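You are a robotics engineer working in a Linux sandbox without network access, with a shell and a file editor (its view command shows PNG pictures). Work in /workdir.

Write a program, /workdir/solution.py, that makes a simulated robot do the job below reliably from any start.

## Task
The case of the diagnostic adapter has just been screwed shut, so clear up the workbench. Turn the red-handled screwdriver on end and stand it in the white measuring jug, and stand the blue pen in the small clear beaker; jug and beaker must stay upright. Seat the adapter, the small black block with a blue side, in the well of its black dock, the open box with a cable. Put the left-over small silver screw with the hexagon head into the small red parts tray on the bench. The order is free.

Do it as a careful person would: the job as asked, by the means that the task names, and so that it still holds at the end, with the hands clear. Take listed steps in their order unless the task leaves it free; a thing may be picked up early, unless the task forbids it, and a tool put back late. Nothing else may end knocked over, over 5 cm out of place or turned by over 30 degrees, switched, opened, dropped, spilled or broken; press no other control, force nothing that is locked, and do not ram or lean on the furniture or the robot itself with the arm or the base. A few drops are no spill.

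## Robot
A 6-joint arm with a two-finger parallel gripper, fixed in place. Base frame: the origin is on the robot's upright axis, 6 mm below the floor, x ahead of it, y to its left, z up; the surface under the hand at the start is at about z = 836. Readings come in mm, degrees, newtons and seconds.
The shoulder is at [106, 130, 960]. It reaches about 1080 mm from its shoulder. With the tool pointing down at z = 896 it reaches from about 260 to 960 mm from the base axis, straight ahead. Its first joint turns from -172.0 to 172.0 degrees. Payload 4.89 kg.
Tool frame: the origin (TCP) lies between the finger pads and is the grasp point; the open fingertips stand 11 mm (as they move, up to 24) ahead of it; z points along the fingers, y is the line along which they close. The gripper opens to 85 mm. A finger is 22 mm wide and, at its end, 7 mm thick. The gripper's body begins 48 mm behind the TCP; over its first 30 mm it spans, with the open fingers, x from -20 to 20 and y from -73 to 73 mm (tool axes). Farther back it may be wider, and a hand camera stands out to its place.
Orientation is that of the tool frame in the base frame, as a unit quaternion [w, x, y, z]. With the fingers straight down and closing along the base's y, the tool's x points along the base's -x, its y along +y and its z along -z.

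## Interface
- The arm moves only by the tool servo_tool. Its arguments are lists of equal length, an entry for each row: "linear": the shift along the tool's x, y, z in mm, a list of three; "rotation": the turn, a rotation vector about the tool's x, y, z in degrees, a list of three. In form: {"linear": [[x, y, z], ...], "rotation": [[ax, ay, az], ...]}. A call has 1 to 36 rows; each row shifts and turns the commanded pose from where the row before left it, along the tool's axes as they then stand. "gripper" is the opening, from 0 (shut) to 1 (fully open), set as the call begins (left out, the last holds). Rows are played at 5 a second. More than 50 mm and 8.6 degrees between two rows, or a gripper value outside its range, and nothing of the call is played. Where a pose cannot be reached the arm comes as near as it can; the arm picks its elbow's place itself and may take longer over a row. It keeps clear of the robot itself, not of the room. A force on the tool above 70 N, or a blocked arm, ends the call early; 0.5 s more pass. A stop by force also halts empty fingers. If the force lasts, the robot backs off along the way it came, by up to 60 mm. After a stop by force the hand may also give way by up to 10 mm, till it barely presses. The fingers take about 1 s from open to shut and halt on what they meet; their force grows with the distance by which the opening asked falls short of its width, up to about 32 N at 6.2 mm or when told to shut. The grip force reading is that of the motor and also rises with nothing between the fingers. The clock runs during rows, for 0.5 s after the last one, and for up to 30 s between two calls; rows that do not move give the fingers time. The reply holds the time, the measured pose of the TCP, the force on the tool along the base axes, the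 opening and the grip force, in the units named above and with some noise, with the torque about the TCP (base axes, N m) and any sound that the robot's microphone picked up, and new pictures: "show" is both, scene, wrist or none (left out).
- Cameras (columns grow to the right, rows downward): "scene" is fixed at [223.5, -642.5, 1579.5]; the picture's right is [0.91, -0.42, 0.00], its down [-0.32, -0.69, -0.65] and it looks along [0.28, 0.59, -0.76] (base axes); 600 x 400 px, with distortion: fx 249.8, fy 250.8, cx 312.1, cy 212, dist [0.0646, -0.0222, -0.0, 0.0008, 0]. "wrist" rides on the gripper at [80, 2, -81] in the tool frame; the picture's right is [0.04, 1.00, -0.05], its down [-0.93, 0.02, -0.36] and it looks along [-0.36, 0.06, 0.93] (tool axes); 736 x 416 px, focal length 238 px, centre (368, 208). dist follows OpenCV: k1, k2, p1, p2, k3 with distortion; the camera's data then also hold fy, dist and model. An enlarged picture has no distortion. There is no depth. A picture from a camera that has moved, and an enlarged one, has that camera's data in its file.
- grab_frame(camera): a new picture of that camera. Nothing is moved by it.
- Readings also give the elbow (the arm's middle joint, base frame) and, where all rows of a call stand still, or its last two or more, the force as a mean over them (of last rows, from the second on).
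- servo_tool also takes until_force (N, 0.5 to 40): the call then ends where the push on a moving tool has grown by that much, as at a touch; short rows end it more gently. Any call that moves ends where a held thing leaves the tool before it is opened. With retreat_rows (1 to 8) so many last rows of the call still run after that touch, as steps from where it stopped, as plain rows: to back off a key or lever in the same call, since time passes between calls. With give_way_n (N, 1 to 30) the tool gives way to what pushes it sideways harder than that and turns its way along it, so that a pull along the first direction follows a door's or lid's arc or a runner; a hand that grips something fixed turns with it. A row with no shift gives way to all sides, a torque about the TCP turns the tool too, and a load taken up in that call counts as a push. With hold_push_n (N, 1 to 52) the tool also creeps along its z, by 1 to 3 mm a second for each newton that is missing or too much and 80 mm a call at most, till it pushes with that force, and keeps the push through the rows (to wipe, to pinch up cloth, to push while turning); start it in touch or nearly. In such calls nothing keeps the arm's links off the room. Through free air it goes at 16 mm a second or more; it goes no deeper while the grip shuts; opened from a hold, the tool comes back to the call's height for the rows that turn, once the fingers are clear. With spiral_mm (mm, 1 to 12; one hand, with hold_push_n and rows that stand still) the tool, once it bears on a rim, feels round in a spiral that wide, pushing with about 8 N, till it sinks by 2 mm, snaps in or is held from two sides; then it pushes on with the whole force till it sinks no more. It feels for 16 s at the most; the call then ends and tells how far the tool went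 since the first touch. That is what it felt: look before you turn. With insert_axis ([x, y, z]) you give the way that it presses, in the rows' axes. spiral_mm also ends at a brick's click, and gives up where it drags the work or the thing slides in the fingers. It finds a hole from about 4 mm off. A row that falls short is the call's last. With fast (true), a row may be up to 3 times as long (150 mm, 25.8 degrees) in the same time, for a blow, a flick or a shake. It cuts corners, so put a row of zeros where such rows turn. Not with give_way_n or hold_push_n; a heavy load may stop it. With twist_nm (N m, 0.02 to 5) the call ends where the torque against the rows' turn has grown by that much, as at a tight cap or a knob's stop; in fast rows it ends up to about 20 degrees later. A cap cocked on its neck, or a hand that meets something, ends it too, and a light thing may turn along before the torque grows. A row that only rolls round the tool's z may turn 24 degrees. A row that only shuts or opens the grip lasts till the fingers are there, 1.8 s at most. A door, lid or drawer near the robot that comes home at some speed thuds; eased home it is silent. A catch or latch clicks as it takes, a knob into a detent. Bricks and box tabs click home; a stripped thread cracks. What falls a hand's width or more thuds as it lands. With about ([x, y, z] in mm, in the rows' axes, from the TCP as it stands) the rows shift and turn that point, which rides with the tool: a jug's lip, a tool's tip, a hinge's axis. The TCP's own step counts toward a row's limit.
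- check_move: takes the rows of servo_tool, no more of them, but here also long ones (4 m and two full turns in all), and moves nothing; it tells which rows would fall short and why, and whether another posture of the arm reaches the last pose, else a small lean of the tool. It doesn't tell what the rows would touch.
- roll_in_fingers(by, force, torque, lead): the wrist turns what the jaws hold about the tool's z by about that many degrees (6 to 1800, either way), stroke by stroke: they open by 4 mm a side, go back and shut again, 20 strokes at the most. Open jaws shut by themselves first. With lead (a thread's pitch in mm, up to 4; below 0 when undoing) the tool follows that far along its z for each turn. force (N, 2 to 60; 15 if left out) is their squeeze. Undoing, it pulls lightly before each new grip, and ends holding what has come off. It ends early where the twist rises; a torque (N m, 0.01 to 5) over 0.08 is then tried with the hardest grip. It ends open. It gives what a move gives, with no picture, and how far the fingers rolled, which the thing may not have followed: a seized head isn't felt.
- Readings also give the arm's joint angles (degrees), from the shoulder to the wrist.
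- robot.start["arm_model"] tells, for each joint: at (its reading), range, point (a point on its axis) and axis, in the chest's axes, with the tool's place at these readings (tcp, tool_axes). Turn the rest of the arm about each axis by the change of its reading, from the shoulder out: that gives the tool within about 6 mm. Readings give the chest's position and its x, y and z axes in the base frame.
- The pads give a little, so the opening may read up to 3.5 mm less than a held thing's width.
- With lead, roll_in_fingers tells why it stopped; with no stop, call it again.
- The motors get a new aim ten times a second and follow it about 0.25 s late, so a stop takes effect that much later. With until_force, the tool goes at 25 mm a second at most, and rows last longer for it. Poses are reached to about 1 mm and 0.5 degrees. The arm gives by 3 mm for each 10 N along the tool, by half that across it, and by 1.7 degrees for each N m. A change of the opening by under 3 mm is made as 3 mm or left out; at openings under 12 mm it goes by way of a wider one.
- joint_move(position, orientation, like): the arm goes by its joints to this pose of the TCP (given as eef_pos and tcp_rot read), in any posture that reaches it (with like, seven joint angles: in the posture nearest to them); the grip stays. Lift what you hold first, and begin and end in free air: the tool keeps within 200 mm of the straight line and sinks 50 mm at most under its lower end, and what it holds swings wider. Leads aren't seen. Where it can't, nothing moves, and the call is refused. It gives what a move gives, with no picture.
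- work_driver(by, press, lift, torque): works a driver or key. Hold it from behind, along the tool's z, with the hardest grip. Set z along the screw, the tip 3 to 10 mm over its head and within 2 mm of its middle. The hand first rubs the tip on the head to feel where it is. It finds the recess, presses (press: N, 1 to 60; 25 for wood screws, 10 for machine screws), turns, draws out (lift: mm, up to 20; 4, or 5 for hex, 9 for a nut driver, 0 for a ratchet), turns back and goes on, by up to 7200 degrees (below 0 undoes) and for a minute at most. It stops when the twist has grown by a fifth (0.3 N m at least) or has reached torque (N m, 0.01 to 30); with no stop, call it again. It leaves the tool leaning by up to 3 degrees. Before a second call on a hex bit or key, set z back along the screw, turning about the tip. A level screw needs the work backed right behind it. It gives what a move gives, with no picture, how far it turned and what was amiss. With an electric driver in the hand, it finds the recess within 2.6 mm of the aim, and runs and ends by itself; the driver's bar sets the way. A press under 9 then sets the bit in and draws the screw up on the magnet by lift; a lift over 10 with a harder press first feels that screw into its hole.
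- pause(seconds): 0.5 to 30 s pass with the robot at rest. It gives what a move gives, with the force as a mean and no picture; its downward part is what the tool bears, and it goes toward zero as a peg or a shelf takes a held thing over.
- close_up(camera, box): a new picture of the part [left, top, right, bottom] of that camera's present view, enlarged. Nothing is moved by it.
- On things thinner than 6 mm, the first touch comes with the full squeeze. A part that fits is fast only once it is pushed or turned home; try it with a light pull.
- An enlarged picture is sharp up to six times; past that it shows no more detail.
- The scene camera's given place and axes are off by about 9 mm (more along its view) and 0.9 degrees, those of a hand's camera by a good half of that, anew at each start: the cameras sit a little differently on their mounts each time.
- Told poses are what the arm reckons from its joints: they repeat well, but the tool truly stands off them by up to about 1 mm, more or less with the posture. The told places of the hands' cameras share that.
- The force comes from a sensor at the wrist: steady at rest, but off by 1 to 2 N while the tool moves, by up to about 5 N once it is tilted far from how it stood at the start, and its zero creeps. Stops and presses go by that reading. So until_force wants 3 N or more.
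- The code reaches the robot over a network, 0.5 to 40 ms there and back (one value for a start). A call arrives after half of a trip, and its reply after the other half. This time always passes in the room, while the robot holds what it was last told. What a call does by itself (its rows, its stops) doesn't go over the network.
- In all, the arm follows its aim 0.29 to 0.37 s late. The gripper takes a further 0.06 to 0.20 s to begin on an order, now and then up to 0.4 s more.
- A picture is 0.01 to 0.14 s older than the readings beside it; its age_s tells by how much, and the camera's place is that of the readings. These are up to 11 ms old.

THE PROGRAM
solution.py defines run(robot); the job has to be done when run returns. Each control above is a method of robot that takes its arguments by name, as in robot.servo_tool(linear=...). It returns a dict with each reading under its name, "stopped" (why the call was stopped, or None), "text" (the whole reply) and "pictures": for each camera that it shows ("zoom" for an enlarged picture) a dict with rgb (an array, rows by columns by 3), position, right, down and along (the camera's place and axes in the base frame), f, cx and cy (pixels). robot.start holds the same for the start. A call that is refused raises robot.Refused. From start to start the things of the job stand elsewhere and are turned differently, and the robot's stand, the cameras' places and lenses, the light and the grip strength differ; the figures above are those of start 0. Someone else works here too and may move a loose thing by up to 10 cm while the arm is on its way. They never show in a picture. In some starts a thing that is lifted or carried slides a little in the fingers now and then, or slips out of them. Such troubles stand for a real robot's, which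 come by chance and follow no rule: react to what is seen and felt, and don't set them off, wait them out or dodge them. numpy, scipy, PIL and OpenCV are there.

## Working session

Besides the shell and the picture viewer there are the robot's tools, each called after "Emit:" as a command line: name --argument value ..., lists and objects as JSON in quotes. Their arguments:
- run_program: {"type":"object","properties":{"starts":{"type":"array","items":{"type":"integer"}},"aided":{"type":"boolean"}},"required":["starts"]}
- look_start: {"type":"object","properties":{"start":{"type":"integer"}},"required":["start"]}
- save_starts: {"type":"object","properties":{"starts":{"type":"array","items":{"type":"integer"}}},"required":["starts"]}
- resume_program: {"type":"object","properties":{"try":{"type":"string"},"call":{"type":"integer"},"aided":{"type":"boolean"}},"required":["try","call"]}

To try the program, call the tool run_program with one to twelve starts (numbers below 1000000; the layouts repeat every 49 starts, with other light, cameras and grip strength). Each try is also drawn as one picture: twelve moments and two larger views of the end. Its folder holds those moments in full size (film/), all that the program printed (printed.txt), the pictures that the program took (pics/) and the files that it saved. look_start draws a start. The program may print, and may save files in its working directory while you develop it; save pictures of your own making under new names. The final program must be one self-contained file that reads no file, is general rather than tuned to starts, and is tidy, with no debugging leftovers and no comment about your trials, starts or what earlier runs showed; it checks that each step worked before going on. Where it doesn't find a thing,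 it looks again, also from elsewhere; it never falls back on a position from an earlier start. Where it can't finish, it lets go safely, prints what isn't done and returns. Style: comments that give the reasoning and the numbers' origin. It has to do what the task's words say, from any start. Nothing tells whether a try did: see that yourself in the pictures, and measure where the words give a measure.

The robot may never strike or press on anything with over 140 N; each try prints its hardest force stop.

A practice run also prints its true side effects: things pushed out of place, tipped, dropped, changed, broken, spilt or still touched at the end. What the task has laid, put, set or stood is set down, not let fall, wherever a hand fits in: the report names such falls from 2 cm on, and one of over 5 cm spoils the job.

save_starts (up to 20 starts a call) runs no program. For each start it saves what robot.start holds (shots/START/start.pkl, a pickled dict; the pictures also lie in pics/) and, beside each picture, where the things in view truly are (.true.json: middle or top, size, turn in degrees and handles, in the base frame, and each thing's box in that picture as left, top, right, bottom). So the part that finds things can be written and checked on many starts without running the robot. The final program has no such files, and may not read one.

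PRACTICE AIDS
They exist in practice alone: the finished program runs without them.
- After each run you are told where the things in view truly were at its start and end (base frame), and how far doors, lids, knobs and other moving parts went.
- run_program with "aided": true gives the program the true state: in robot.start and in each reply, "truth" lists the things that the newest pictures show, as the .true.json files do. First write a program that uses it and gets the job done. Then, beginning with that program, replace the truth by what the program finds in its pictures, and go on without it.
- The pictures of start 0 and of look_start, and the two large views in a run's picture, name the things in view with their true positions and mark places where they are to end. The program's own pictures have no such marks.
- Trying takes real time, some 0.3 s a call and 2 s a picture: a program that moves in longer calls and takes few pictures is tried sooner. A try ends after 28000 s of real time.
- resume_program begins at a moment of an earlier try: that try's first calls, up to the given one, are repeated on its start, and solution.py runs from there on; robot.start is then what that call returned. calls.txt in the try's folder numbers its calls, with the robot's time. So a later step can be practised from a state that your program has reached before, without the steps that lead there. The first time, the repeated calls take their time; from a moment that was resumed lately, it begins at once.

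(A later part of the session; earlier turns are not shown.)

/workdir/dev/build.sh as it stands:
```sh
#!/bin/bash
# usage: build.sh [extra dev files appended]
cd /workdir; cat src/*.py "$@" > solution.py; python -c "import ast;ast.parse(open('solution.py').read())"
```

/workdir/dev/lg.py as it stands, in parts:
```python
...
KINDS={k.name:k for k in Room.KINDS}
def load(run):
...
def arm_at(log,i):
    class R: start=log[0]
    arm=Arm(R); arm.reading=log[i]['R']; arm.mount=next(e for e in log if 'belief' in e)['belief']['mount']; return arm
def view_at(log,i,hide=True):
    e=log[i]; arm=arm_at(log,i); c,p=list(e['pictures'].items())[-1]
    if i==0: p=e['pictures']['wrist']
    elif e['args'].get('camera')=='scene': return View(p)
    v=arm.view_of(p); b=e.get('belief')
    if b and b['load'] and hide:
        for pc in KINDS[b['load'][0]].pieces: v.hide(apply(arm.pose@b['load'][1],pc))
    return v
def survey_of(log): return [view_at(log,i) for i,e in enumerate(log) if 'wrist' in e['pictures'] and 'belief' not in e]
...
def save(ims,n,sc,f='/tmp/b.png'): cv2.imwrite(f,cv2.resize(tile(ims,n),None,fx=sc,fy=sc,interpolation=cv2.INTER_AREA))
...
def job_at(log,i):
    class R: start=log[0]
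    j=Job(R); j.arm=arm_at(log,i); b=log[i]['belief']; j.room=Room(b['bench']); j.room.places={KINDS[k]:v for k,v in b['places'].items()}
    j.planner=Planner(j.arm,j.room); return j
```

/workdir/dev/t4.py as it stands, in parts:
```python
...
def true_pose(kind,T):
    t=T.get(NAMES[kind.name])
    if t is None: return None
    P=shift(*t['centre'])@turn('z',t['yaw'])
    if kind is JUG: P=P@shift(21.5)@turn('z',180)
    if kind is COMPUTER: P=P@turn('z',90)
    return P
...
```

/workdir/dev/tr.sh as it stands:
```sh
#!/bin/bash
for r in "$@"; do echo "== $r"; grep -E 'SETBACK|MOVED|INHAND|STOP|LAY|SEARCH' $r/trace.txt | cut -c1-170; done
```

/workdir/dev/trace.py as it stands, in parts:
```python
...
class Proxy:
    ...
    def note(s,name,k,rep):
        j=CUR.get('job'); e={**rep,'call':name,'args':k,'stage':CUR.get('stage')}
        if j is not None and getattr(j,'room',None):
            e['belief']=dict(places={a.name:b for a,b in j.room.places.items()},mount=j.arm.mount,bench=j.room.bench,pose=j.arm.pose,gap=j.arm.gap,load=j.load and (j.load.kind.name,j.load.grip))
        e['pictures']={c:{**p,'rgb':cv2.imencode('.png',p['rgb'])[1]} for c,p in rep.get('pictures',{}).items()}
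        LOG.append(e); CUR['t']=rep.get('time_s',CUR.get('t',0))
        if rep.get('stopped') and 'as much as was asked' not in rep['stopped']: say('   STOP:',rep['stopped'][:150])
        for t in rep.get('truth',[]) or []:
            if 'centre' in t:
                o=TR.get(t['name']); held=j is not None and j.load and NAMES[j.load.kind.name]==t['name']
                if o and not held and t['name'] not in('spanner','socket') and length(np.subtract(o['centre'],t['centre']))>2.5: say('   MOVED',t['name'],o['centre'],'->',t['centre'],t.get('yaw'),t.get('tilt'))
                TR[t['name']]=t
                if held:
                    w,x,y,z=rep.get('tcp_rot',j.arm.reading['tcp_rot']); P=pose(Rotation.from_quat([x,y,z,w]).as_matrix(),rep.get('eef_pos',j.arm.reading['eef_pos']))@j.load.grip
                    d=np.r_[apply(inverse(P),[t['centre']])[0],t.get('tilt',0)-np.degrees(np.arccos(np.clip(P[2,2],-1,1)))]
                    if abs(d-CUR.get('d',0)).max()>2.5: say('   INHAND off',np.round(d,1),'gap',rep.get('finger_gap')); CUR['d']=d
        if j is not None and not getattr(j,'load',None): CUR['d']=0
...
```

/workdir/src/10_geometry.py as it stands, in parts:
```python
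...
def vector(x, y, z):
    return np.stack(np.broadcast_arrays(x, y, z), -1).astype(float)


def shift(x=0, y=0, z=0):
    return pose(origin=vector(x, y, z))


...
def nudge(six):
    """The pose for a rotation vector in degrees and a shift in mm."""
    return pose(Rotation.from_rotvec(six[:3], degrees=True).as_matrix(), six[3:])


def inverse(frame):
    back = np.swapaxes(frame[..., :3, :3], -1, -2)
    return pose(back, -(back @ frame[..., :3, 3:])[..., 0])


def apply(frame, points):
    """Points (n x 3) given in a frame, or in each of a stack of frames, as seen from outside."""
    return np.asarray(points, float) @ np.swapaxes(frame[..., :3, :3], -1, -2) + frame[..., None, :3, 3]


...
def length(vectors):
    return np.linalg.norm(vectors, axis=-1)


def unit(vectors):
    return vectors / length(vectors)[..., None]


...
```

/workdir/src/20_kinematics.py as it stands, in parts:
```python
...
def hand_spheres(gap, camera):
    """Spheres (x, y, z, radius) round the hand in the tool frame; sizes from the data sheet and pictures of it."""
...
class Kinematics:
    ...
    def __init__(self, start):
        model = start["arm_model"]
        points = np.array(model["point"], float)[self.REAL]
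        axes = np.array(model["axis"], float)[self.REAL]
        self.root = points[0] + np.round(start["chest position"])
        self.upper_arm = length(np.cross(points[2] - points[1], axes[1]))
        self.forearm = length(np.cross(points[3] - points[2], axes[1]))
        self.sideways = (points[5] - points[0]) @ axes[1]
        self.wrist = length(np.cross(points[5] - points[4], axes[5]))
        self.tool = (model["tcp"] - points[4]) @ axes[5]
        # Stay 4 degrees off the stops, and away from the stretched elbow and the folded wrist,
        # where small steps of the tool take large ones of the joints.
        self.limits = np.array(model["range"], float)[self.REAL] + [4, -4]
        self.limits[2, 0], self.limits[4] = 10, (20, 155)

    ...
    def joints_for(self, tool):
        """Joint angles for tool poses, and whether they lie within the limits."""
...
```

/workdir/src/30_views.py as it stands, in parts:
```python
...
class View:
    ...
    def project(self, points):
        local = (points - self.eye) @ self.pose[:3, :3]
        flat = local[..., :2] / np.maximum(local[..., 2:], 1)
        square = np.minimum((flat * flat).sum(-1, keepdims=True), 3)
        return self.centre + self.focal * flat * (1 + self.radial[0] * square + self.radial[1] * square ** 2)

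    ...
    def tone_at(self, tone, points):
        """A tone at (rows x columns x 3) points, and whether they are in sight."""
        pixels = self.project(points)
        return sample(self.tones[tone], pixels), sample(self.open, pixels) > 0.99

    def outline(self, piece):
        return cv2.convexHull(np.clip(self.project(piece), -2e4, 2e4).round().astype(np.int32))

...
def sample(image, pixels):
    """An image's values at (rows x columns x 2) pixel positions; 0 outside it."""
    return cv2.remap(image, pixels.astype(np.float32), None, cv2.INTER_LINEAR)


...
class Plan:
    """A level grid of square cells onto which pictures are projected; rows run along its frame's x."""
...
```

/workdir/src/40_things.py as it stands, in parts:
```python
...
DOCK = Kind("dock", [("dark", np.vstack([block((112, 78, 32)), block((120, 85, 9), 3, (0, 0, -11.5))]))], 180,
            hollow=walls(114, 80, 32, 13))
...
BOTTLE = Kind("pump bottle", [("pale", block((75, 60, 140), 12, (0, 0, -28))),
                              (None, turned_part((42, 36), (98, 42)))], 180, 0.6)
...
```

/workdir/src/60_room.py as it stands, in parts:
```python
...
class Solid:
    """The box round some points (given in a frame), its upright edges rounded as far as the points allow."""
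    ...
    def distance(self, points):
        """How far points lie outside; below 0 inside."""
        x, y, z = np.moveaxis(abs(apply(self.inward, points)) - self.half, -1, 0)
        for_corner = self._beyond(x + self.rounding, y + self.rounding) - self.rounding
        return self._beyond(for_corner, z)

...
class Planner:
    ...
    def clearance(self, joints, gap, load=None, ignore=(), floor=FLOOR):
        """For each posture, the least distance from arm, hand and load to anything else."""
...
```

```bash
cd /workdir && cat > dev/dockcalls.py <<'E'
import sys; sys.path.insert(0,'dev')
from lg import *
log=load(sys.argv[1]); D=inverse(true_pose(DOCK,log[20]['T']))
for i in range(int(sys.argv[2]),int(sys.argv[3])):
    e=log[i]
    if 'force' in e: print(i,apply(D,[e['T']['diagnostic adapter']['centre']])[0].round(),(D[:3,:3]@e['force']).round(1),e['T']['adapter dock']['centre'],bool(e['stopped']))
E
sed -n '/SET_DOWN/,$p' runs/012_start9/trace.txt | grep -E 'swept|label|done|SETB' | head; python dev/dockcalls.py runs/012_start9 33 50; python dev/lg.py runs/012_start9 3 .5 34 70
```

```text
 41  83.4   swept [-22.  51.   0.] short 0.0
 47  92.7   label [1.2 0. ] [ 1.  -0.5]
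 47  92.7   done? adapter True 0.82
33 [ 0.  1. 45.] [ 1.4 -0.6  0.6] [952.0, -242.0, 838.0] True
35 [26. 49. 74.] [ 1.3 -0.6 -0.5] [952.0, -242.0, 838.0] False
36 [28. 49. 47.] [ 1.5 -0.2 -0.7] [952.0, -242.0, 838.0] False
37 [29. 49. 41.] [ 1.6 -0.6  0.9] [952.0, -242.0, 838.0] True
38 [29. 49. 42.] [ 1.3 -0.1 -0.9] [952.0, -242.0, 838.0] False
39 [ 0.  1. 43.] [ 1.7  0.4 -0.5] [952.0, -242.0, 838.0] False
40 [-1.  1. 25.] [1.6 0.  0. ] [952.0, -242.0, 838.0] False
41 [ 0.  0. 19.] [ 1.7 -0.1  1.4] [952.0, -242.0, 838.0] True
42 [ 0.  0. 19.] [ 1.5 -0.3  1.2] [952.0, -242.0, 838.0] False
43 [ 0.  0. 19.] [ 1.1 -0.3  0.7] [952.0, -242.0, 838.0] False
44 [ 0.  0. 19.] [-0.5 -0.2 -0.3] [952.0, -242.0, 838.0] False
46 [ 0.  0. 19.] [ 0.4 -0.7 -0.3] [952.0, -242.0, 838.0] False
48 [ 0.  0. 19.] [0.2 0.  0.2] [952.0, -242.0, 838.0] FalseTraceback (most recent call last):
  File "/workdir/dev/dockcalls.py", line 5, in <module>
    e=log[i]
      ~~~^^^
IndexError: list index out of range
```

View /tmp/b.png

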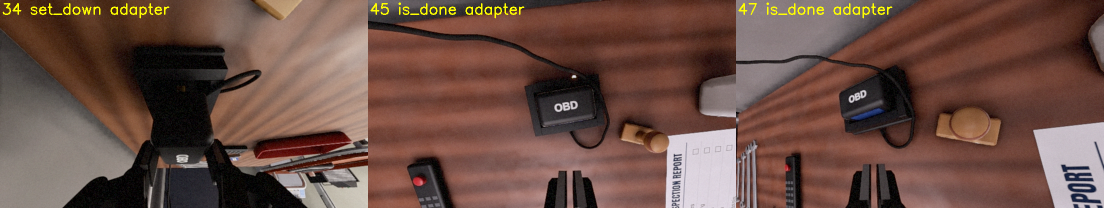

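```bash
cd /workdir && python - <<'E'
import sys; sys.path.insert(0,'dev')
from lg import *
ims=[]
for r in sorted(glob.glob('runs/009*')+glob.glob('runs/010*')+glob.glob('runs/012*')):
    log=load(r); T=log[-1]['T']; D=true_pose(DOCK,T); best=[(0,None),(0,None)]
    for i,e in enumerate(log):
        if e['pictures'] and i>0 and e['args'].get('camera')!='scene' and 'diagnostic adapter' in e['T']:
            seated=int(length(np.array(e['T']['diagnostic adapter']['centre'])-D[:3,3]-(0,0,19))<4)
            p=list(e['pictures'].values())[-1]; X=apply(D,[(0,-40,5)])[0]; d=np.array(p['position'])-X; q=p['f']/length(d)*(0.15+unit(d)@-D[:3,1])
            if q>best[seated][0]:
                v=view_at(log,i)
                if v.tone_at('dark',apply(D,[(-30,-40,5),(30,-40,5)])[None])[1].all(): best[seated]=(q,v)
    if best[1][1] is None or best[0][1] is None: continue
    x,z=np.meshgrid(np.arange(-60,60,.6),np.arange(35,-20,-.6)); col=[]
    for q,v in best: col.append(sample(v.rgb,v.project(apply(D,vector(x,-40,z))))[:,:,::-1].copy())
    cv2.putText(col[1],'%s %d'%(r[14:],round((T['diagnostic adapter']['yaw']-T['adapter dock']['yaw'])/180)%2*180),(2,16),0,.6,(0,255,255),2); ims.append(np.vstack(col))
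save(ims,6,1)
E
dev/build.sh dev/trace.py
```

```text
(no output)
```

View /tmp/b.png

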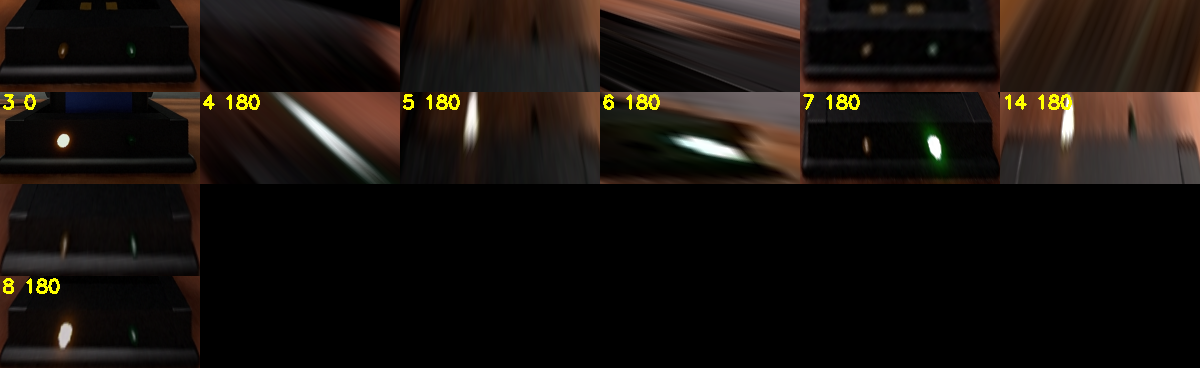

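Emit:
run_program --starts '[14,15,12,27,21,3]' --aided true

```text
start 14: the program ran to its end; ended at 254 s after 129 calls; force stops 0; side effects: none; picture: runs/013_start14/film.png
truly, at the start (base frame, mm): screwdriver middle [626.0, -87.0, 847.0], turned 23.0 degrees; measuring jug middle [303.0, -324.0, 898.0], turned -147.0 degrees; pen middle [727.0, -159.0, 840.0], turned 52.0 degrees; beaker middle [800.0, -548.0, 873.0], turned 23.0 degrees; diagnostic adapter middle [786.0, -227.0, 860.0], turned 36.0 degrees; adapter dock well top [775.0, -7.0, 844.0], turned 135.0 degrees; adapter dock middle [775.0, -7.0, 851.0], turned 135.0 degrees; eight millimetre bolt middle [442.0, -324.0, 841.0], turned 154.0 degrees; parts tray middle [725.0, 217.0, 850.0], turned 47.0 degrees
truly, at the end (base frame, mm): screwdriver middle [297.0, -329.0, 928.0], turned -149.0 degrees; measuring jug middle [304.0, -324.0, 898.0], turned -147.0 degrees; pen middle [806.0, -563.0, 901.0], turned 109.0 degrees; beaker middle [800.0, -548.0, 873.0], turned 23.0 degrees; diagnostic adapter middle [775.0, -8.0, 870.0], turned 135.0 degrees; adapter dock well top [775.0, -7.0, 844.0], turned 135.0 degrees; adapter dock middle [775.0, -7.0, 851.0], turned 135.0 degrees; eight millimetre bolt middle [726.0, 216.0, 845.0], turned 137.0 degrees; parts tray middle [725.0, 217.0, 850.0], turned 47.0 degrees
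truly, parts that move: computer power key slides from 0 (shut) to 4 (open) mm: -0 at the start, -0 to -0 on the way, -0 at the end; sanitiser pump slides from 0 (shut) to 13 (open) mm: -0 at the start, -0 to -0 on the way, -0 at the end; remote power key slides from 0 (shut) to 4 (open) mm: -0 at the start, -0 to -0 on the way, -0 at the end; workbench drawer lock turns from 0 (shut) to 90 (open) degrees: 90 at the start, 90 to 90 on the way, 90 at the end
Setback: the adapter is no longer where it was.
All four things are seen to be in their places.

start 15: the program ran to its end; ended at 214 s after 119 calls; force stops 0; side effects: none; picture: runs/013_start15/film.png
truly, at the start (base frame, mm): screwdriver middle [520.0, -306.0, 835.0], turned 30.0 degrees; measuring jug middle [223.0, -378.0, 885.0], turned -53.0 degrees; pen middle [699.0, -321.0, 827.0], turned 134.0 degrees; beaker middle [774.0, -656.0, 860.0], turned 107.0 degrees; diagnostic adapter middle [876.0, -47.0, 848.0], turned -72.0 degrees; adapter dock well top [922.0, -409.0, 832.0], turned -13.0 degrees; adapter dock middle [922.0, -409.0, 839.0], turned -13.0 degrees; eight millimetre bolt middle [546.0, -159.0, 829.0], turned 151.0 degrees; parts tray middle [637.0, -33.0, 838.0], turned 131.0 degrees; sanitiser pump middle [738.0, -516.0, 1007.0], slid to -0.0 (shut 0.0, open 13.0); report sheet middle [562.0, -461.0, 823.0], its own corners [[381.0, -479.0, 823.0], [518.0, -638.0, 823.0], [743.0, -444.0, 823.0], [606.0, -285.0, 823.0]], 100% lying open
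truly, at the end (base frame, mm): screwdriver middle [248.0, -393.0, 916.0], turned -163.0 degrees; measuring jug middle [224.0, -378.0, 885.0], turned -53.0 degrees; pen middle [782.0, -669.0, 888.0], turned 121.0 degrees; beaker middle [774.0, -656.0, 860.0], turned 107.0 degrees; diagnostic adapter middle [922.0, -408.0, 858.0], turned -14.0 degrees; adapter dock well top [922.0, -409.0, 832.0], turned -13.0 degrees; adapter dock middle [922.0, -409.0, 839.0], turned -13.0 degrees; eight millimetre bolt middle [638.0, -33.0, 833.0], turned -139.0 degrees; parts tray middle [637.0, -33.0, 838.0], turned 131.0 degrees; sanitiser pump middle [738.0, -516.0, 1007.0], slid to -0.0 (shut 0.0, open 13.0); report sheet middle [562.0, -461.0, 823.0], its own corners [[381.0, -479.0, 823.0], [518.0, -638.0, 823.0], [743.0, -444.0, 823.0], [606.0, -285.0, 823.0]], 100% lying open
truly, parts that move: sanitiser pump slides from 0 (shut) to 13 (open) mm: -0 at the start, -0 to -0 on the way, -0 at the end; computer power key slides from 0 (shut) to 4 (open) mm: -0 at the start, -0 to -0 on the way, -0 at the end; workbench left drawer slides from 0 (shut) to 440 (open) mm: 0 at the start, 0 to 0 on the way, 0 at the end; workbench drawer lock turns from 0 (shut) to 90 (open) degrees: 90 at the start, 90 to 90 on the way, 90 at the end; remote power key slides from 0 (shut) to 4 (open) mm: -0 at the start, -0 to -0 on the way, -0 at the end; workbench right drawer slides from 0 (shut) to 440 (open) mm: 0 at the start, 0 to 0 on the way, 0 at the end
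All four things are seen to be in their places.

start 12: the program ran to its end; ended at 305 s after 172 calls; force stops 0; side effects: none; picture: runs/013_start12/film.png
truly, at the start (base frame, mm): screwdriver middle [557.0, -305.0, 842.0], turned -114.0 degrees; measuring jug middle [284.0, -384.0, 892.0], turned 25.0 degrees; pen middle [718.0, -243.0, 834.0], turned -24.0 degrees; beaker middle [613.0, -684.0, 867.0], turned -132.0 degrees; diagnostic adapter middle [968.0, -512.0, 855.0], turned 35.0 degrees; adapter dock well top [966.0, -319.0, 839.0], turned 51.0 degrees; adapter dock middle [966.0, -319.0, 846.0], turned 51.0 degrees; eight millimetre bolt middle [424.0, -208.0, 836.0], turned -82.0 degrees; parts tray middle [816.0, -58.0, 845.0], turned -68.0 degrees
truly, at the end (base frame, mm): screwdriver middle [308.0, -375.0, 923.0], turned -146.0 degrees; measuring jug middle [279.0, -390.0, 892.0], turned 24.0 degrees; pen middle [628.0, -687.0, 896.0], turned 167.0 degrees; beaker middle [613.0, -684.0, 867.0], turned -132.0 degrees; diagnostic adapter middle [966.0, -320.0, 865.0], turned 52.0 degrees; adapter dock well top [966.0, -319.0, 839.0], turned 51.0 degrees; adapter dock middle [966.0, -319.0, 846.0], turned 51.0 degrees; eight millimetre bolt middle [819.0, -58.0, 840.0], turned 23.0 degrees; parts tray middle [816.0, -58.0, 845.0], turned -68.0 degrees
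truly, parts that move: computer power key slides from 0 (shut) to 4 (open) mm: -0 at the start, -0 to -0 on the way, -0 at the end; sanitiser pump slides from 0 (shut) to 13 (open) mm: -0 at the start, -0 to -0 on the way, -0 at the end; remote power key slides from 0 (shut) to 4 (open) mm: -0 at the start, -0 to -0 on the way, -0 at the end; workbench right drawer slides from 0 (shut) to 440 (open) mm: 0 at the start, 0 to 0 on the way, 0 at the end
Setback: the adapter did not go into the dock.
All four things are seen to be in their places.

start 27: the program ran to its end; ended at 143 s after 128 calls; force stops 0; side effects: none; picture: runs/013_start27/film.png
truly, at the start (base frame, mm): screwdriver middle [535.0, -95.0, 840.0], turned -145.0 degrees; measuring jug middle [171.0, -421.0, 890.0], turned 24.0 degrees; pen middle [706.0, -232.0, 832.0], turned -35.0 degrees; beaker middle [549.0, -785.0, 865.0], turned -74.0 degrees; diagnostic adapter middle [556.0, -189.0, 853.0], turned -119.0 degrees; adapter dock well top [840.0, -166.0, 837.0], turned -45.0 degrees; adapter dock middle [840.0, -166.0, 844.0], turned -45.0 degrees; eight millimetre bolt middle [396.0, -165.0, 834.0], turned -67.0 degrees; parts tray middle [816.0, 260.0, 843.0], turned 33.0 degrees; computer power key middle [287.0, -665.0, 987.0], slid to -0.0 (shut 0.0, open 4.0); small computer middle [367.0, -738.0, 988.0], turned -132.0 degrees
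truly, at the end (base frame, mm): screwdriver middle [535.0, -95.0, 840.0], turned -145.0 degrees; measuring jug middle [171.0, -421.0, 890.0], turned 24.0 degrees; pen middle [706.0, -232.0, 832.0], turned -35.0 degrees; beaker middle [549.0, -785.0, 865.0], turned -74.0 degrees; diagnostic adapter middle [556.0, -189.0, 853.0], turned -119.0 degrees; adapter dock well top [840.0, -166.0, 837.0], turned -45.0 degrees; adapter dock middle [840.0, -166.0, 844.0], turned -45.0 degrees; eight millimetre bolt middle [396.0, -165.0, 834.0], turned -67.0 degrees; parts tray middle [816.0, 260.0, 843.0], turned 33.0 degrees; computer power key middle [287.0, -665.0, 987.0], slid to -0.0 (shut 0.0, open 4.0); small computer middle [367.0, -738.0, 988.0], turned -132.0 degrees
truly, parts that move: computer power key slides from 0 (shut) to 4 (open) mm: -0 at the start, -0 to -0 on the way, -0 at the end
Setback: a move ended early: out of reach.
Setback: a move ended early: out of reach.
Setback: a move ended early: out of reach.
Setback: a move ended early: out of reach.
Setback: a move ended early: out of reach.
Setback: a move ended early: out of reach.
Setback: a move ended early: out of reach.
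Setback: a move ended early: out of reach.
Setback: a move ended early: out of reach.
Setback: a move ended early: out of reach.
Setback: a move ended early: out of reach.
Setback: a move ended early: out of reach.
Setback: a move ended early: out of reach.
Setback: a move ended early: out of reach.
Setback: a move ended early: out of reach.
Setback: a move ended early: out of reach.
Setback: a move ended early: out of reach.
Setback: a move ended early: out of reach.
Setback: a move ended early: out of reach.
Setback: a move ended early: out of reach.
Setback: a move ended early: out of reach.
Setback: a move ended early: out of reach.
Setback: a move ended early: out of reach.
Setback: a move ended early: out of reach.
Setback: a move ended early: out of reach.
Setback: a move ended early: out of reach.
Setback: a move ended early: out of reach.
Setback: a move ended early: out of reach.
Setback: a move ended early: out of reach.
Setback: a move ended early: out of reach.
Setback: a move ended early: out of reach.
Setback: a move ended early: out of reach.
Not done: the adapter is not in the dock.
Not done: the screw is not in the tray.
Not done: the pen is not in the beaker.
Not done: the screwdriver is not in the jug.

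start 21: the program ran to its end; ended at 259 s after 149 calls; force stops 0; side effects: none; picture: runs/013_start21/film.png
truly, at the start (base frame, mm): screwdriver middle [534.0, -10.0, 848.0], turned 79.0 degrees; measuring jug middle [412.0, -302.0, 899.0], turned 177.0 degrees; pen middle [764.0, -89.0, 841.0], turned 89.0 degrees; beaker middle [807.0, -549.0, 874.0], turned -92.0 degrees; diagnostic adapter middle [930.0, -76.0, 861.0], turned -20.0 degrees; adapter dock well top [971.0, 116.0, 846.0], turned -60.0 degrees; adapter dock middle [971.0, 116.0, 852.0], turned -60.0 degrees; eight millimetre bolt middle [313.0, -231.0, 843.0], turned 47.0 degrees; parts tray middle [389.0, 121.0, 851.0], turned -101.0 degrees
truly, at the end (base frame, mm): screwdriver middle [400.0, -295.0, 930.0], turned -142.0 degrees; measuring jug middle [410.0, -303.0, 899.0], turned 177.0 degrees; pen middle [823.0, -550.0, 902.0], turned 176.0 degrees; beaker middle [808.0, -549.0, 874.0], turned -92.0 degrees; diagnostic adapter middle [972.0, 116.0, 871.0], turned -60.0 degrees; adapter dock well top [971.0, 116.0, 846.0], turned -60.0 degrees; adapter dock middle [971.0, 116.0, 852.0], turned -60.0 degrees; eight millimetre bolt middle [391.0, 121.0, 847.0], turned 169.0 degrees; parts tray middle [389.0, 121.0, 851.0], turned -101.0 degrees
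truly, parts that move: computer power key slides from 0 (shut) to 4 (open) mm: -0 at the start, -0 to -0 on the way, -0 at the end; sanitiser pump slides from 0 (shut) to 13 (open) mm: -0 at the start, -0 to -0 on the way, -0 at the end; remote power key slides from 0 (shut) to 4 (open) mm: -0 at the start, -0 to -0 on the way, -0 at the end; workbench drawer lock turns from 0 (shut) to 90 (open) degrees: 90 at the start, 90 to 90 on the way, 90 at the end; workbench left drawer slides from 0 (shut) to 440 (open) mm: 0 at the start, 0 to 0 on the way, 0 at the end; workbench right drawer slides from 0 (shut) to 440 (open) mm: 0 at the start, 0 to 0 on the way, 0 at the end; workbench right door turns from 0 (shut) to 105 (open) degrees: 0 at the start, 0 to 0 on the way, 0 at the end
Setback: the adapter slipped out of the fingers.
Setback: the adapter slipped out of the fingers.
All four things are seen to be in their places.

start 3: the program ran to its end; ended at 217 s after 120 calls; force stops 0; side effects: none; picture: runs/013_start3/film.png
truly, at the start (base frame, mm): screwdriver middle [623.0, -208.0, 835.0], turned 49.0 degrees; measuring jug middle [336.0, -352.0, 886.0], turned 70.0 degrees; pen middle [681.0, -187.0, 828.0], turned -125.0 degrees; beaker middle [628.0, -729.0, 861.0], turned -162.0 degrees; diagnostic adapter middle [891.0, -332.0, 848.0], turned -73.0 degrees; adapter dock well top [1034.0, -259.0, 833.0], turned -134.0 degrees; adapter dock middle [1034.0, -259.0, 839.0], turned -134.0 degrees; eight millimetre bolt middle [598.0, -37.0, 830.0], turned -77.0 degrees; parts tray middle [816.0, 40.0, 838.0], turned -125.0 degrees
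truly, at the end (base frame, mm): screwdriver middle [353.0, -327.0, 917.0], turned -147.0 degrees; measuring jug middle [335.0, -353.0, 886.0], turned 69.0 degrees; pen middle [629.0, -744.0, 889.0], turned 92.0 degrees; beaker middle [628.0, -729.0, 861.0], turned -162.0 degrees; diagnostic adapter middle [1035.0, -260.0, 858.0], turned -134.0 degrees; adapter dock well top [1034.0, -259.0, 833.0], turned -134.0 degrees; adapter dock middle [1034.0, -259.0, 839.0], turned -134.0 degrees; eight millimetre bolt middle [815.0, 41.0, 834.0], turned 146.0 degrees; parts tray middle [816.0, 40.0, 838.0], turned -125.0 degrees
truly, parts that move: computer power key slides from 0 (shut) to 4 (open) mm: -0 at the start, -0 to -0 on the way, -0 at the end; sanitiser pump slides from 0 (shut) to 13 (open) mm: -0 at the start, -0 to -0 on the way, -0 at the end; remote power key slides from 0 (shut) to 4 (open) mm: -0 at the start, -0 to -0 on the way, -0 at the end; workbench drawer lock turns from 0 (shut) to 90 (open) degrees: 90 at the start, 90 to 90 on the way, 90 at the end; workbench left drawer slides from 0 (shut) to 440 (open) mm: 0 at the start, 0 to 0 on the way, 0 at the end; workbench right drawer slides from 0 (shut) to 440 (open) mm: 0 at the start, 0 to 0 on the way, 0 at the end
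All four things are seen to be in their places.
```

```bash
cd /workdir && sed -i "s/t\['name'\] not in('spanner','socket')/t['name'] not in('spanner','socket','dock lead')/" dev/trace.py; dev/tr.sh runs/013_* | grep -v 'dock lead'; grep -h -E 'slid' runs/013_*/trace.txt | awk '{print $NF}' | tr '\n' ' '; echo; grep -h -E 'seen' runs/013_*/trace.txt | cut -c16- | tr -s ' ' | tr '\n' ' '; echo; grep -h label runs/013_*/trace.txt | cut -c18- | tr -s ' '| tr '\n' ';'
```

```text
== runs/013_start12
 30  57.3    INHAND off [-0.8  4.1 -0.2 -0.4] gap 83.5
 58 109.5   SETBACK the adapter did not go into the dock
 59 111.0 SET_DOWN ADAPTER LAY
134 245.8    MOVED pen [624.0, -687.0, 900.0] -> [628.0, -687.0, 896.0] 167.0 59
156 281.8    INHAND off [ 0.3  0.   4.2 -4.1] gap 24.0
159 283.6    INHAND off [-1.5  0.8  8.3 -8.8] gap 24.0
163 290.6    MOVED measuring jug [284.0, -384.0, 892.0] -> [279.0, -387.0, 892.0] 24.0 0
164 292.3    MOVED measuring jug [279.0, -387.0, 892.0] -> [278.0, -390.0, 893.0] 24.0 0
166 294.2    MOVED screwdriver [309.0, -373.0, 932.0] -> [308.0, -375.0, 923.0] -146.0 62
== runs/013_start14
 22  46.3    MOVED diagnostic adapter [786.0, -227.0, 860.0] -> [825.0, -283.0, 860.0] 35.0 0
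 23  46.3   SETBACK the adapter is no longer where it was
 96 190.9    MOVED pen [800.0, -558.0, 907.0] -> [806.0, -563.0, 901.0] 109.0 60
123 243.2    MOVED screwdriver [291.0, -330.0, 932.0] -> [297.0, -329.0, 928.0] -149.0 62
== runs/013_start15
 86 150.0    MOVED pen [778.0, -664.0, 894.0] -> [782.0, -669.0, 888.0] 121.0 59
113 203.6    MOVED screwdriver [246.0, -393.0, 920.0] -> [248.0, -393.0, 916.0] -163.0 62
== runs/013_start21
 30  55.8    STOP: stopped in row 5: the held thing left the tool; the commanded pose is now the measured one
 30  55.8    INHAND off [  1.7  -1.1 -46.6  -0.1] gap 33.6
 30  55.8   SETBACK the adapter slipped out of the fingers
 45  80.1    STOP: stopped in row 5: the held thing left the tool; the commanded pose is now the measured one
 45  80.1    INHAND off [ -2.1  -0.1 -45.8  -0.2] gap 25.7
 45  80.1   SETBACK the adapter slipped out of the fingers
116 201.0    MOVED pen [820.0, -548.0, 910.0] -> [823.0, -550.0, 902.0] 176.0 59
132 227.1    INHAND off [ 0.5  0.4 -2.5 -0.2] gap None
143 248.6    MOVED screwdriver [397.0, -292.0, 935.0] -> [400.0, -295.0, 930.0] -142.0 62
== runs/013_start27
== runs/013_start3
 53  96.3    INHAND off [ 3.4 -1.2 -0.5 -0.1] gap 12.2
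 65 122.0    MOVED sanitiser pump [775.0, -533.0, 1008.0] -> [766.0, -548.0, 1008.0] None None
 65 122.0    MOVED sanitiser bottle [783.0, -540.0, 901.0] -> [777.0, -552.0, 901.0] -109.0 0
 67 125.9    MOVED sanitiser pump [766.0, -548.0, 1008.0] -> [763.0, -533.0, 1008.0] None None
 67 125.9    MOVED sanitiser bottle [777.0, -552.0, 901.0] -> [772.0, -540.0, 901.0] -127.0 0
 87 157.7    MOVED pen [627.0, -736.0, 894.0] -> [629.0, -744.0, 889.0] 92.0 60
114 206.1    MOVED screwdriver [352.0, -325.0, 922.0] -> [353.0, -327.0, 917.0] -147.0 62
1.1 11.5 11.4 2.9 1.0 1.2 2.8 4.8 1.3 1.8 3.4 4.7 
n [-1.3 1.1 0.8 -0.2 0.5 0.4] n [ 0.7 -0.6 0.3 -0.1 0.3 -0.1] n [ 0.1 -0.6 0.4 0.2 0.3 -0.2] n [ 2.2 -0.2 -9. 0.1 10. -0.1] n [ 1.3 0.3 -0.1 -0.2 0.4 0.5] n [ 1.5 0.2 -5.2 0.1 5.8 -0. ] n [-1.4 0.1 0.8 -0. -1.6 0.1] n [ 1.4 0. -11.8 0.1 13.1 -0.1] n [-1.4 -0.6 1.2 0. -3.7 -0.1] n [-0.7 -0.3 -8.2 0.1 8.6 -0.1] 
 [ 0.2 -0.8] [-0.8 0.5]; [-0.2 -0.8] [-0.2 -0.5]; [0.2 1.2] [0. 0.5]; [0. 0.5] [0.8 0.5]; [-0.2 -1.5] [ 1. -4.1];
```

```bash
cd /workdir && head -13 runs/013_start3/trace.txt; grep -E '^ 6[2-8] ' runs/013_start3/trace.txt; python - <<'E'
import sys; sys.path.insert(0,'dev')
from lg import *
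log=load('runs/013_start27')
for i in range(0,6):
    e=log[i]; print(i,e['call'],e.get('eef_pos'),e.get('joint angles'),len(e['args'].get('linear',[])))
print(log[4]['text'][-420:])
log=load('runs/013_start3'); j=job_at(log,64); T=log[20]['T']
v=survey_of(log); ims=[]
for w in v:
    im=w.rgb[:,:,::-1].copy()
    for P,c in((j.room.places[BOTTLE],(0,0,255)),):
        for pc in BOTTLE.pieces: cv2.polylines(im,[w.outline(apply(P,pc))],True,c,1)
    ims.append(im)
save(ims[1:],3,.55)
E
```

```text
 17  24.7   find computer 0.73 (1.4,2.4|0)
 17  24.7   find pump bottle 0.88 (-2.4,0.5|-0)
 17  24.7   find jug 0.77 (-2.8,2.1|-3)
 17  24.7   find beaker 0.89 (-2.0,-2.5)
 17  24.7   find tray 0.81 (0.4,1.8|1)
 17  24.7   find remote control 0.86 @1044,-59
 17  24.7   find dock 0.76 (-1.5,3.0|1)
 17  24.7   find adapter 0.89 (-0.4,2.0|-0)
 17  24.7   find stamp 0.68 @884,-439
 17  24.7   find screwdriver 0.94 (-0.3,-1.1|0)
 17  24.7   find pen 0.97 (-2.0,0.8|1)
 17  24.7   find screw 1.00 (-1.4,0.6|-3)
 17  24.7   route 1 [-30  56  30 103  76 106] room 98 0.0s
 62 113.7   route 1 [ 15  39  52  91 125  40] room 110 0.0s
 64 116.0   athome 1.00
 64 116.0   done? screw True 0.92
 64 116.0   route 2 [-54  51  42 109  99 -92] room 47 0.1s
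 65 122.0    MOVED sanitiser pump [775.0, -533.0, 1008.0] -> [766.0, -548.0, 1008.0] None None
 65 122.0    MOVED sanitiser bottle [783.0, -540.0, 901.0] -> [777.0, -552.0, 901.0] -109.0 0
 66 122.0   find beaker 0.98 (-0.9,-3.8)
 66 122.0   route 2 [-27  38  63  91  92 -10] room 95 0.1s
 67 125.9    MOVED sanitiser pump [766.0, -548.0, 1008.0] -> [763.0, -533.0, 1008.0] None None
 67 125.9    MOVED sanitiser bottle [777.0, -552.0, 901.0] -> [772.0, -540.0, 901.0] -127.0 0
 68 125.9   find pen 1.04 (-2.3,0.9|0)
 68 125.9   grasp w 9.0 x -40 tilt 20 0.3s
 68 125.9 TAKE PEN
 68 125.9   route 1 [-18  33  83 110 109 -72] room 31 0.0s
0 start [257.5, -398.3, 1243.4] [-81.1, -7.3, 0.0, 81.9, 74.6, 90.0, -81.2] 0
1 grab_frame None None 0
2 servo_tool [344.7, -308.5, 1225.7] [-64.8, -8.2, 0.0, 84.2, 71.5, 91.8, -21.3] 8
3 grab_frame None None 0
4 servo_tool [187.0, -442.3, 1253.7] [-101.7, -17.1, 0.0, 94.4, 90.7, 70.8, -52.3] 7
5 grab_frame None None 0
finger_gap: 4.5
gripper_force: 0.0
joint angles: [-101.7, -17.1, 0.0, 94.4, 90.7, 70.8, -52.3]
elbow: [92.0, 121.1, 1366.1]
out of reach, approached as far as the arm can: row 5 (row 5: the arm would meet the robot's body; short by 14.0 mm and 2.0 degrees)
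joints allow a turn about the tool's z of: [220.0, -120.0]
chest position: [0.1, 0.0, 959.9]
chest axes: [[1.0, -0.0001, 0.0], [0.0001, 1.0, 0.0], [0.0, 0.0, 1.0]]
```

View /tmp/b.png

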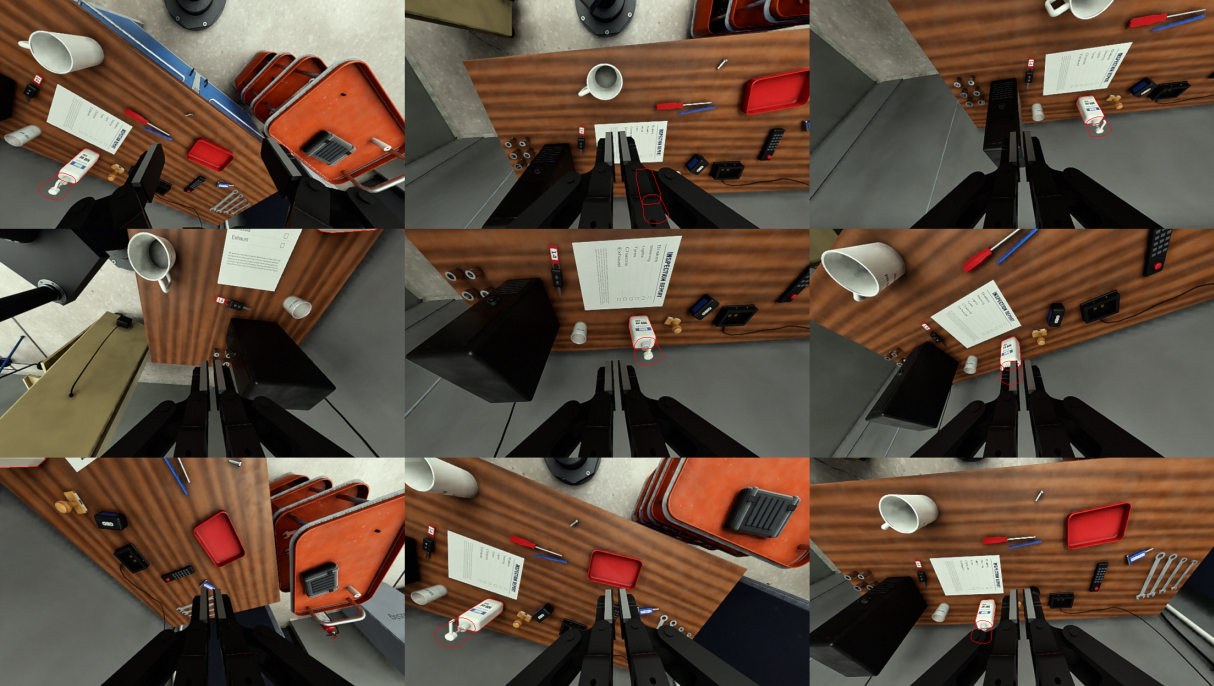

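```bash
cd /workdir && cat > dev/path.py <<'E'
import sys; sys.path.insert(0,'dev')
from lg import *
def path(log,i):
    P=[arm_at(log,i-1).pose]
    for l,r in zip(log[i]['args']['linear'],log[i]['args']['rotation']): P.append(P[-1]@nudge(np.r_[r,l]))
    return np.array(P)
if __name__=='__main__':
  log=load(sys.argv[1]); k=KINDS[sys.argv[2]]
  for i in map(int,sys.argv[3:]):
    j=job_at(log,i); P=path(log,i); hand=hand_spheres(4,j.arm.camera); S=[Solid(j.room.places[k],p) for p in k.pieces]
    D=np.array([s.distance(apply(P,hand[:,:3]))-hand[:,3] for s in S]).min(0)
    J=j.arm.kinematics.joints_for(P)[0]
    print(i,'hand',D.min(1).round()); print('all',j.planner.clearance(J,4).round()); n=D.min(1).argmin(); print(hand[D[n].argmin()],apply(inverse(j.room.places[k]),P[max(n-3,0):n+4,:3,3]).round().tolist(), log[i]['time_s']-log[i-1]['R']['time_s'],len(P))
E
python dev/path.py runs/013_start3 'pump bottle' 65 67; python - <<'E'
import sys; sys.path.insert(0,'dev')
from lg import *
log=load('runs/013_start3'); last=None
for i,e in enumerate(log):
    t=[(t['centre'],t['yaw']) for t in e.get('truth',[]) if t['name']=='sanitiser bottle']
    if t!=last: print(i,t,end='; ')
    last=t
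print(log[65]['text'][-300:])
E
```

```text
65 hand [669. 628. 587. 546. 504. 462. 416. 371. 325. 280. 235. 192. 151. 110.  72.  41.  24.  22.  42.  77.  77.  84.  78.  75.  75.  75.]
all [110. 113. 116. 118. 121. 123. 125. 128. 130. 131. 133. 134. 132. 110.  72.  41.  24.  22.  42.  53.  53.  57.  60.  47.  47.  47.]
[ -7.   -12.   -19.81  12.  ] [[91.0, 105.0, 106.0], [49.0, 93.0, 104.0], [7.0, 82.0, 102.0], [-36.0, 74.0, 101.0], [-79.0, 69.0, 99.0], [-123.0, 65.0, 98.0], [-123.0, 65.0, 98.0]] 6.0 26
67 hand [ 76.  58.  47.  25.  19.  30.  42.  66.  98. 134. 134. 158. 187. 219. 219. 219.]
all [50. 58. 47. 25. 19. 30. 42. 66. 97. 95. 95. 95. 95. 95. 95. 95.]
[ -7.   -26.   -28.81  12.  ] [[-135.0, 30.0, 75.0], [-99.0, 46.0, 70.0], [-63.0, 65.0, 65.0], [-29.0, 86.0, 61.0], [3.0, 109.0, 58.0], [34.0, 133.0, 55.0], [63.0, 159.0, 52.0]] 3.9000000000000057 16
0 []; 8 [([783.0, -540.0, 901.0], -132.0)]; 10 []; 18 [([783.0, -540.0, 901.0], -132.0)]; 42 []; 65 [([777.0, -552.0, 901.0], -109.0)]; 67 [([772.0, -540.0, 901.0], -127.0)]; 93 []; 95 [([772.0, -540.0, 901.0], -127.0)]; 107 []; 0.09, -0.03, 0.01]
finger_gap: 3.8
gripper_force: 0.1
joint angles: [-53.7, 51.3, 0.0, 41.8, 108.3, 99.9, -91.7]
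elbow: [261.9, -262.8, 1226.0]
joints allow a turn about the tool's z of: [260.0, -80.0]
chest position: [-0.1, 0.0, 960.0]
chest axes: [[1.0, 0.0, 0.0], [0.0, 1.0, 0.0], [0.0, 0.0, 1.0]]
```

```bash
cd /workdir && python - <<'E'
import sys; sys.path.insert(0,'dev')
from lg import *
ims=[]
for r in ('013_start3','013_start14','013_start15','010_start10'):
    log=load('runs/'+r); T=log[20]['T']; P=true_pose(BOTTLE,T); z0=T['sanitiser bottle']['foot_top_z'][0]; P[2,3]=z0; print(T['sanitiser pump'],z0)
    vs=survey_of(log); vs=[v for v in vs if v.tone_at('dark',apply(P,[(0,0,185),(0,-60,185)])[None])[1].all()]
    vs.sort(key=lambda v:length(v.eye-P[:3,3]))
    for v in vs[:3]:
        pl=Plan(P@shift(z=186),(-100,-100),(100,100),1.); im=sample(v.rgb,v.project(pl.points))[:,:,::-1].copy()
        for rad in(42,70): cv2.circle(im,(100,100),rad,(0,0,255),1)
        ims.append(im)
save(ims,6,1)
E
```

```text
{'name': 'sanitiser pump', 'centre': [775.0, -533.0, 1008.0], 'handles': [[783.0, -540.0, 1017.0]], 'moves': 'slides', 'axis': [0.0, 0.0, -1.0], 'now': -0.0, 'shut_open': [0.0, 13.0]} 823.0
{'name': 'sanitiser pump', 'centre': [763.0, -430.0, 1020.0], 'handles': [[773.0, -437.0, 1028.0]], 'moves': 'slides', 'axis': [0.0, 0.0, -1.0], 'now': -0.0, 'shut_open': [0.0, 13.0]} 835.0
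{'name': 'sanitiser pump', 'centre': [738.0, -516.0, 1007.0], 'handles': [[746.0, -524.0, 1016.0]], 'moves': 'slides', 'axis': [0.0, 0.0, -1.0], 'now': -0.0, 'shut_open': [0.0, 13.0]} 823.0
{'name': 'sanitiser pump', 'centre': [779.0, -514.0, 1012.0], 'handles': [[787.0, -521.0, 1021.0]], 'moves': 'slides', 'axis': [0.0, 0.0, -1.0], 'now': -0.0, 'shut_open': [0.0, 13.0]} 827.0
```

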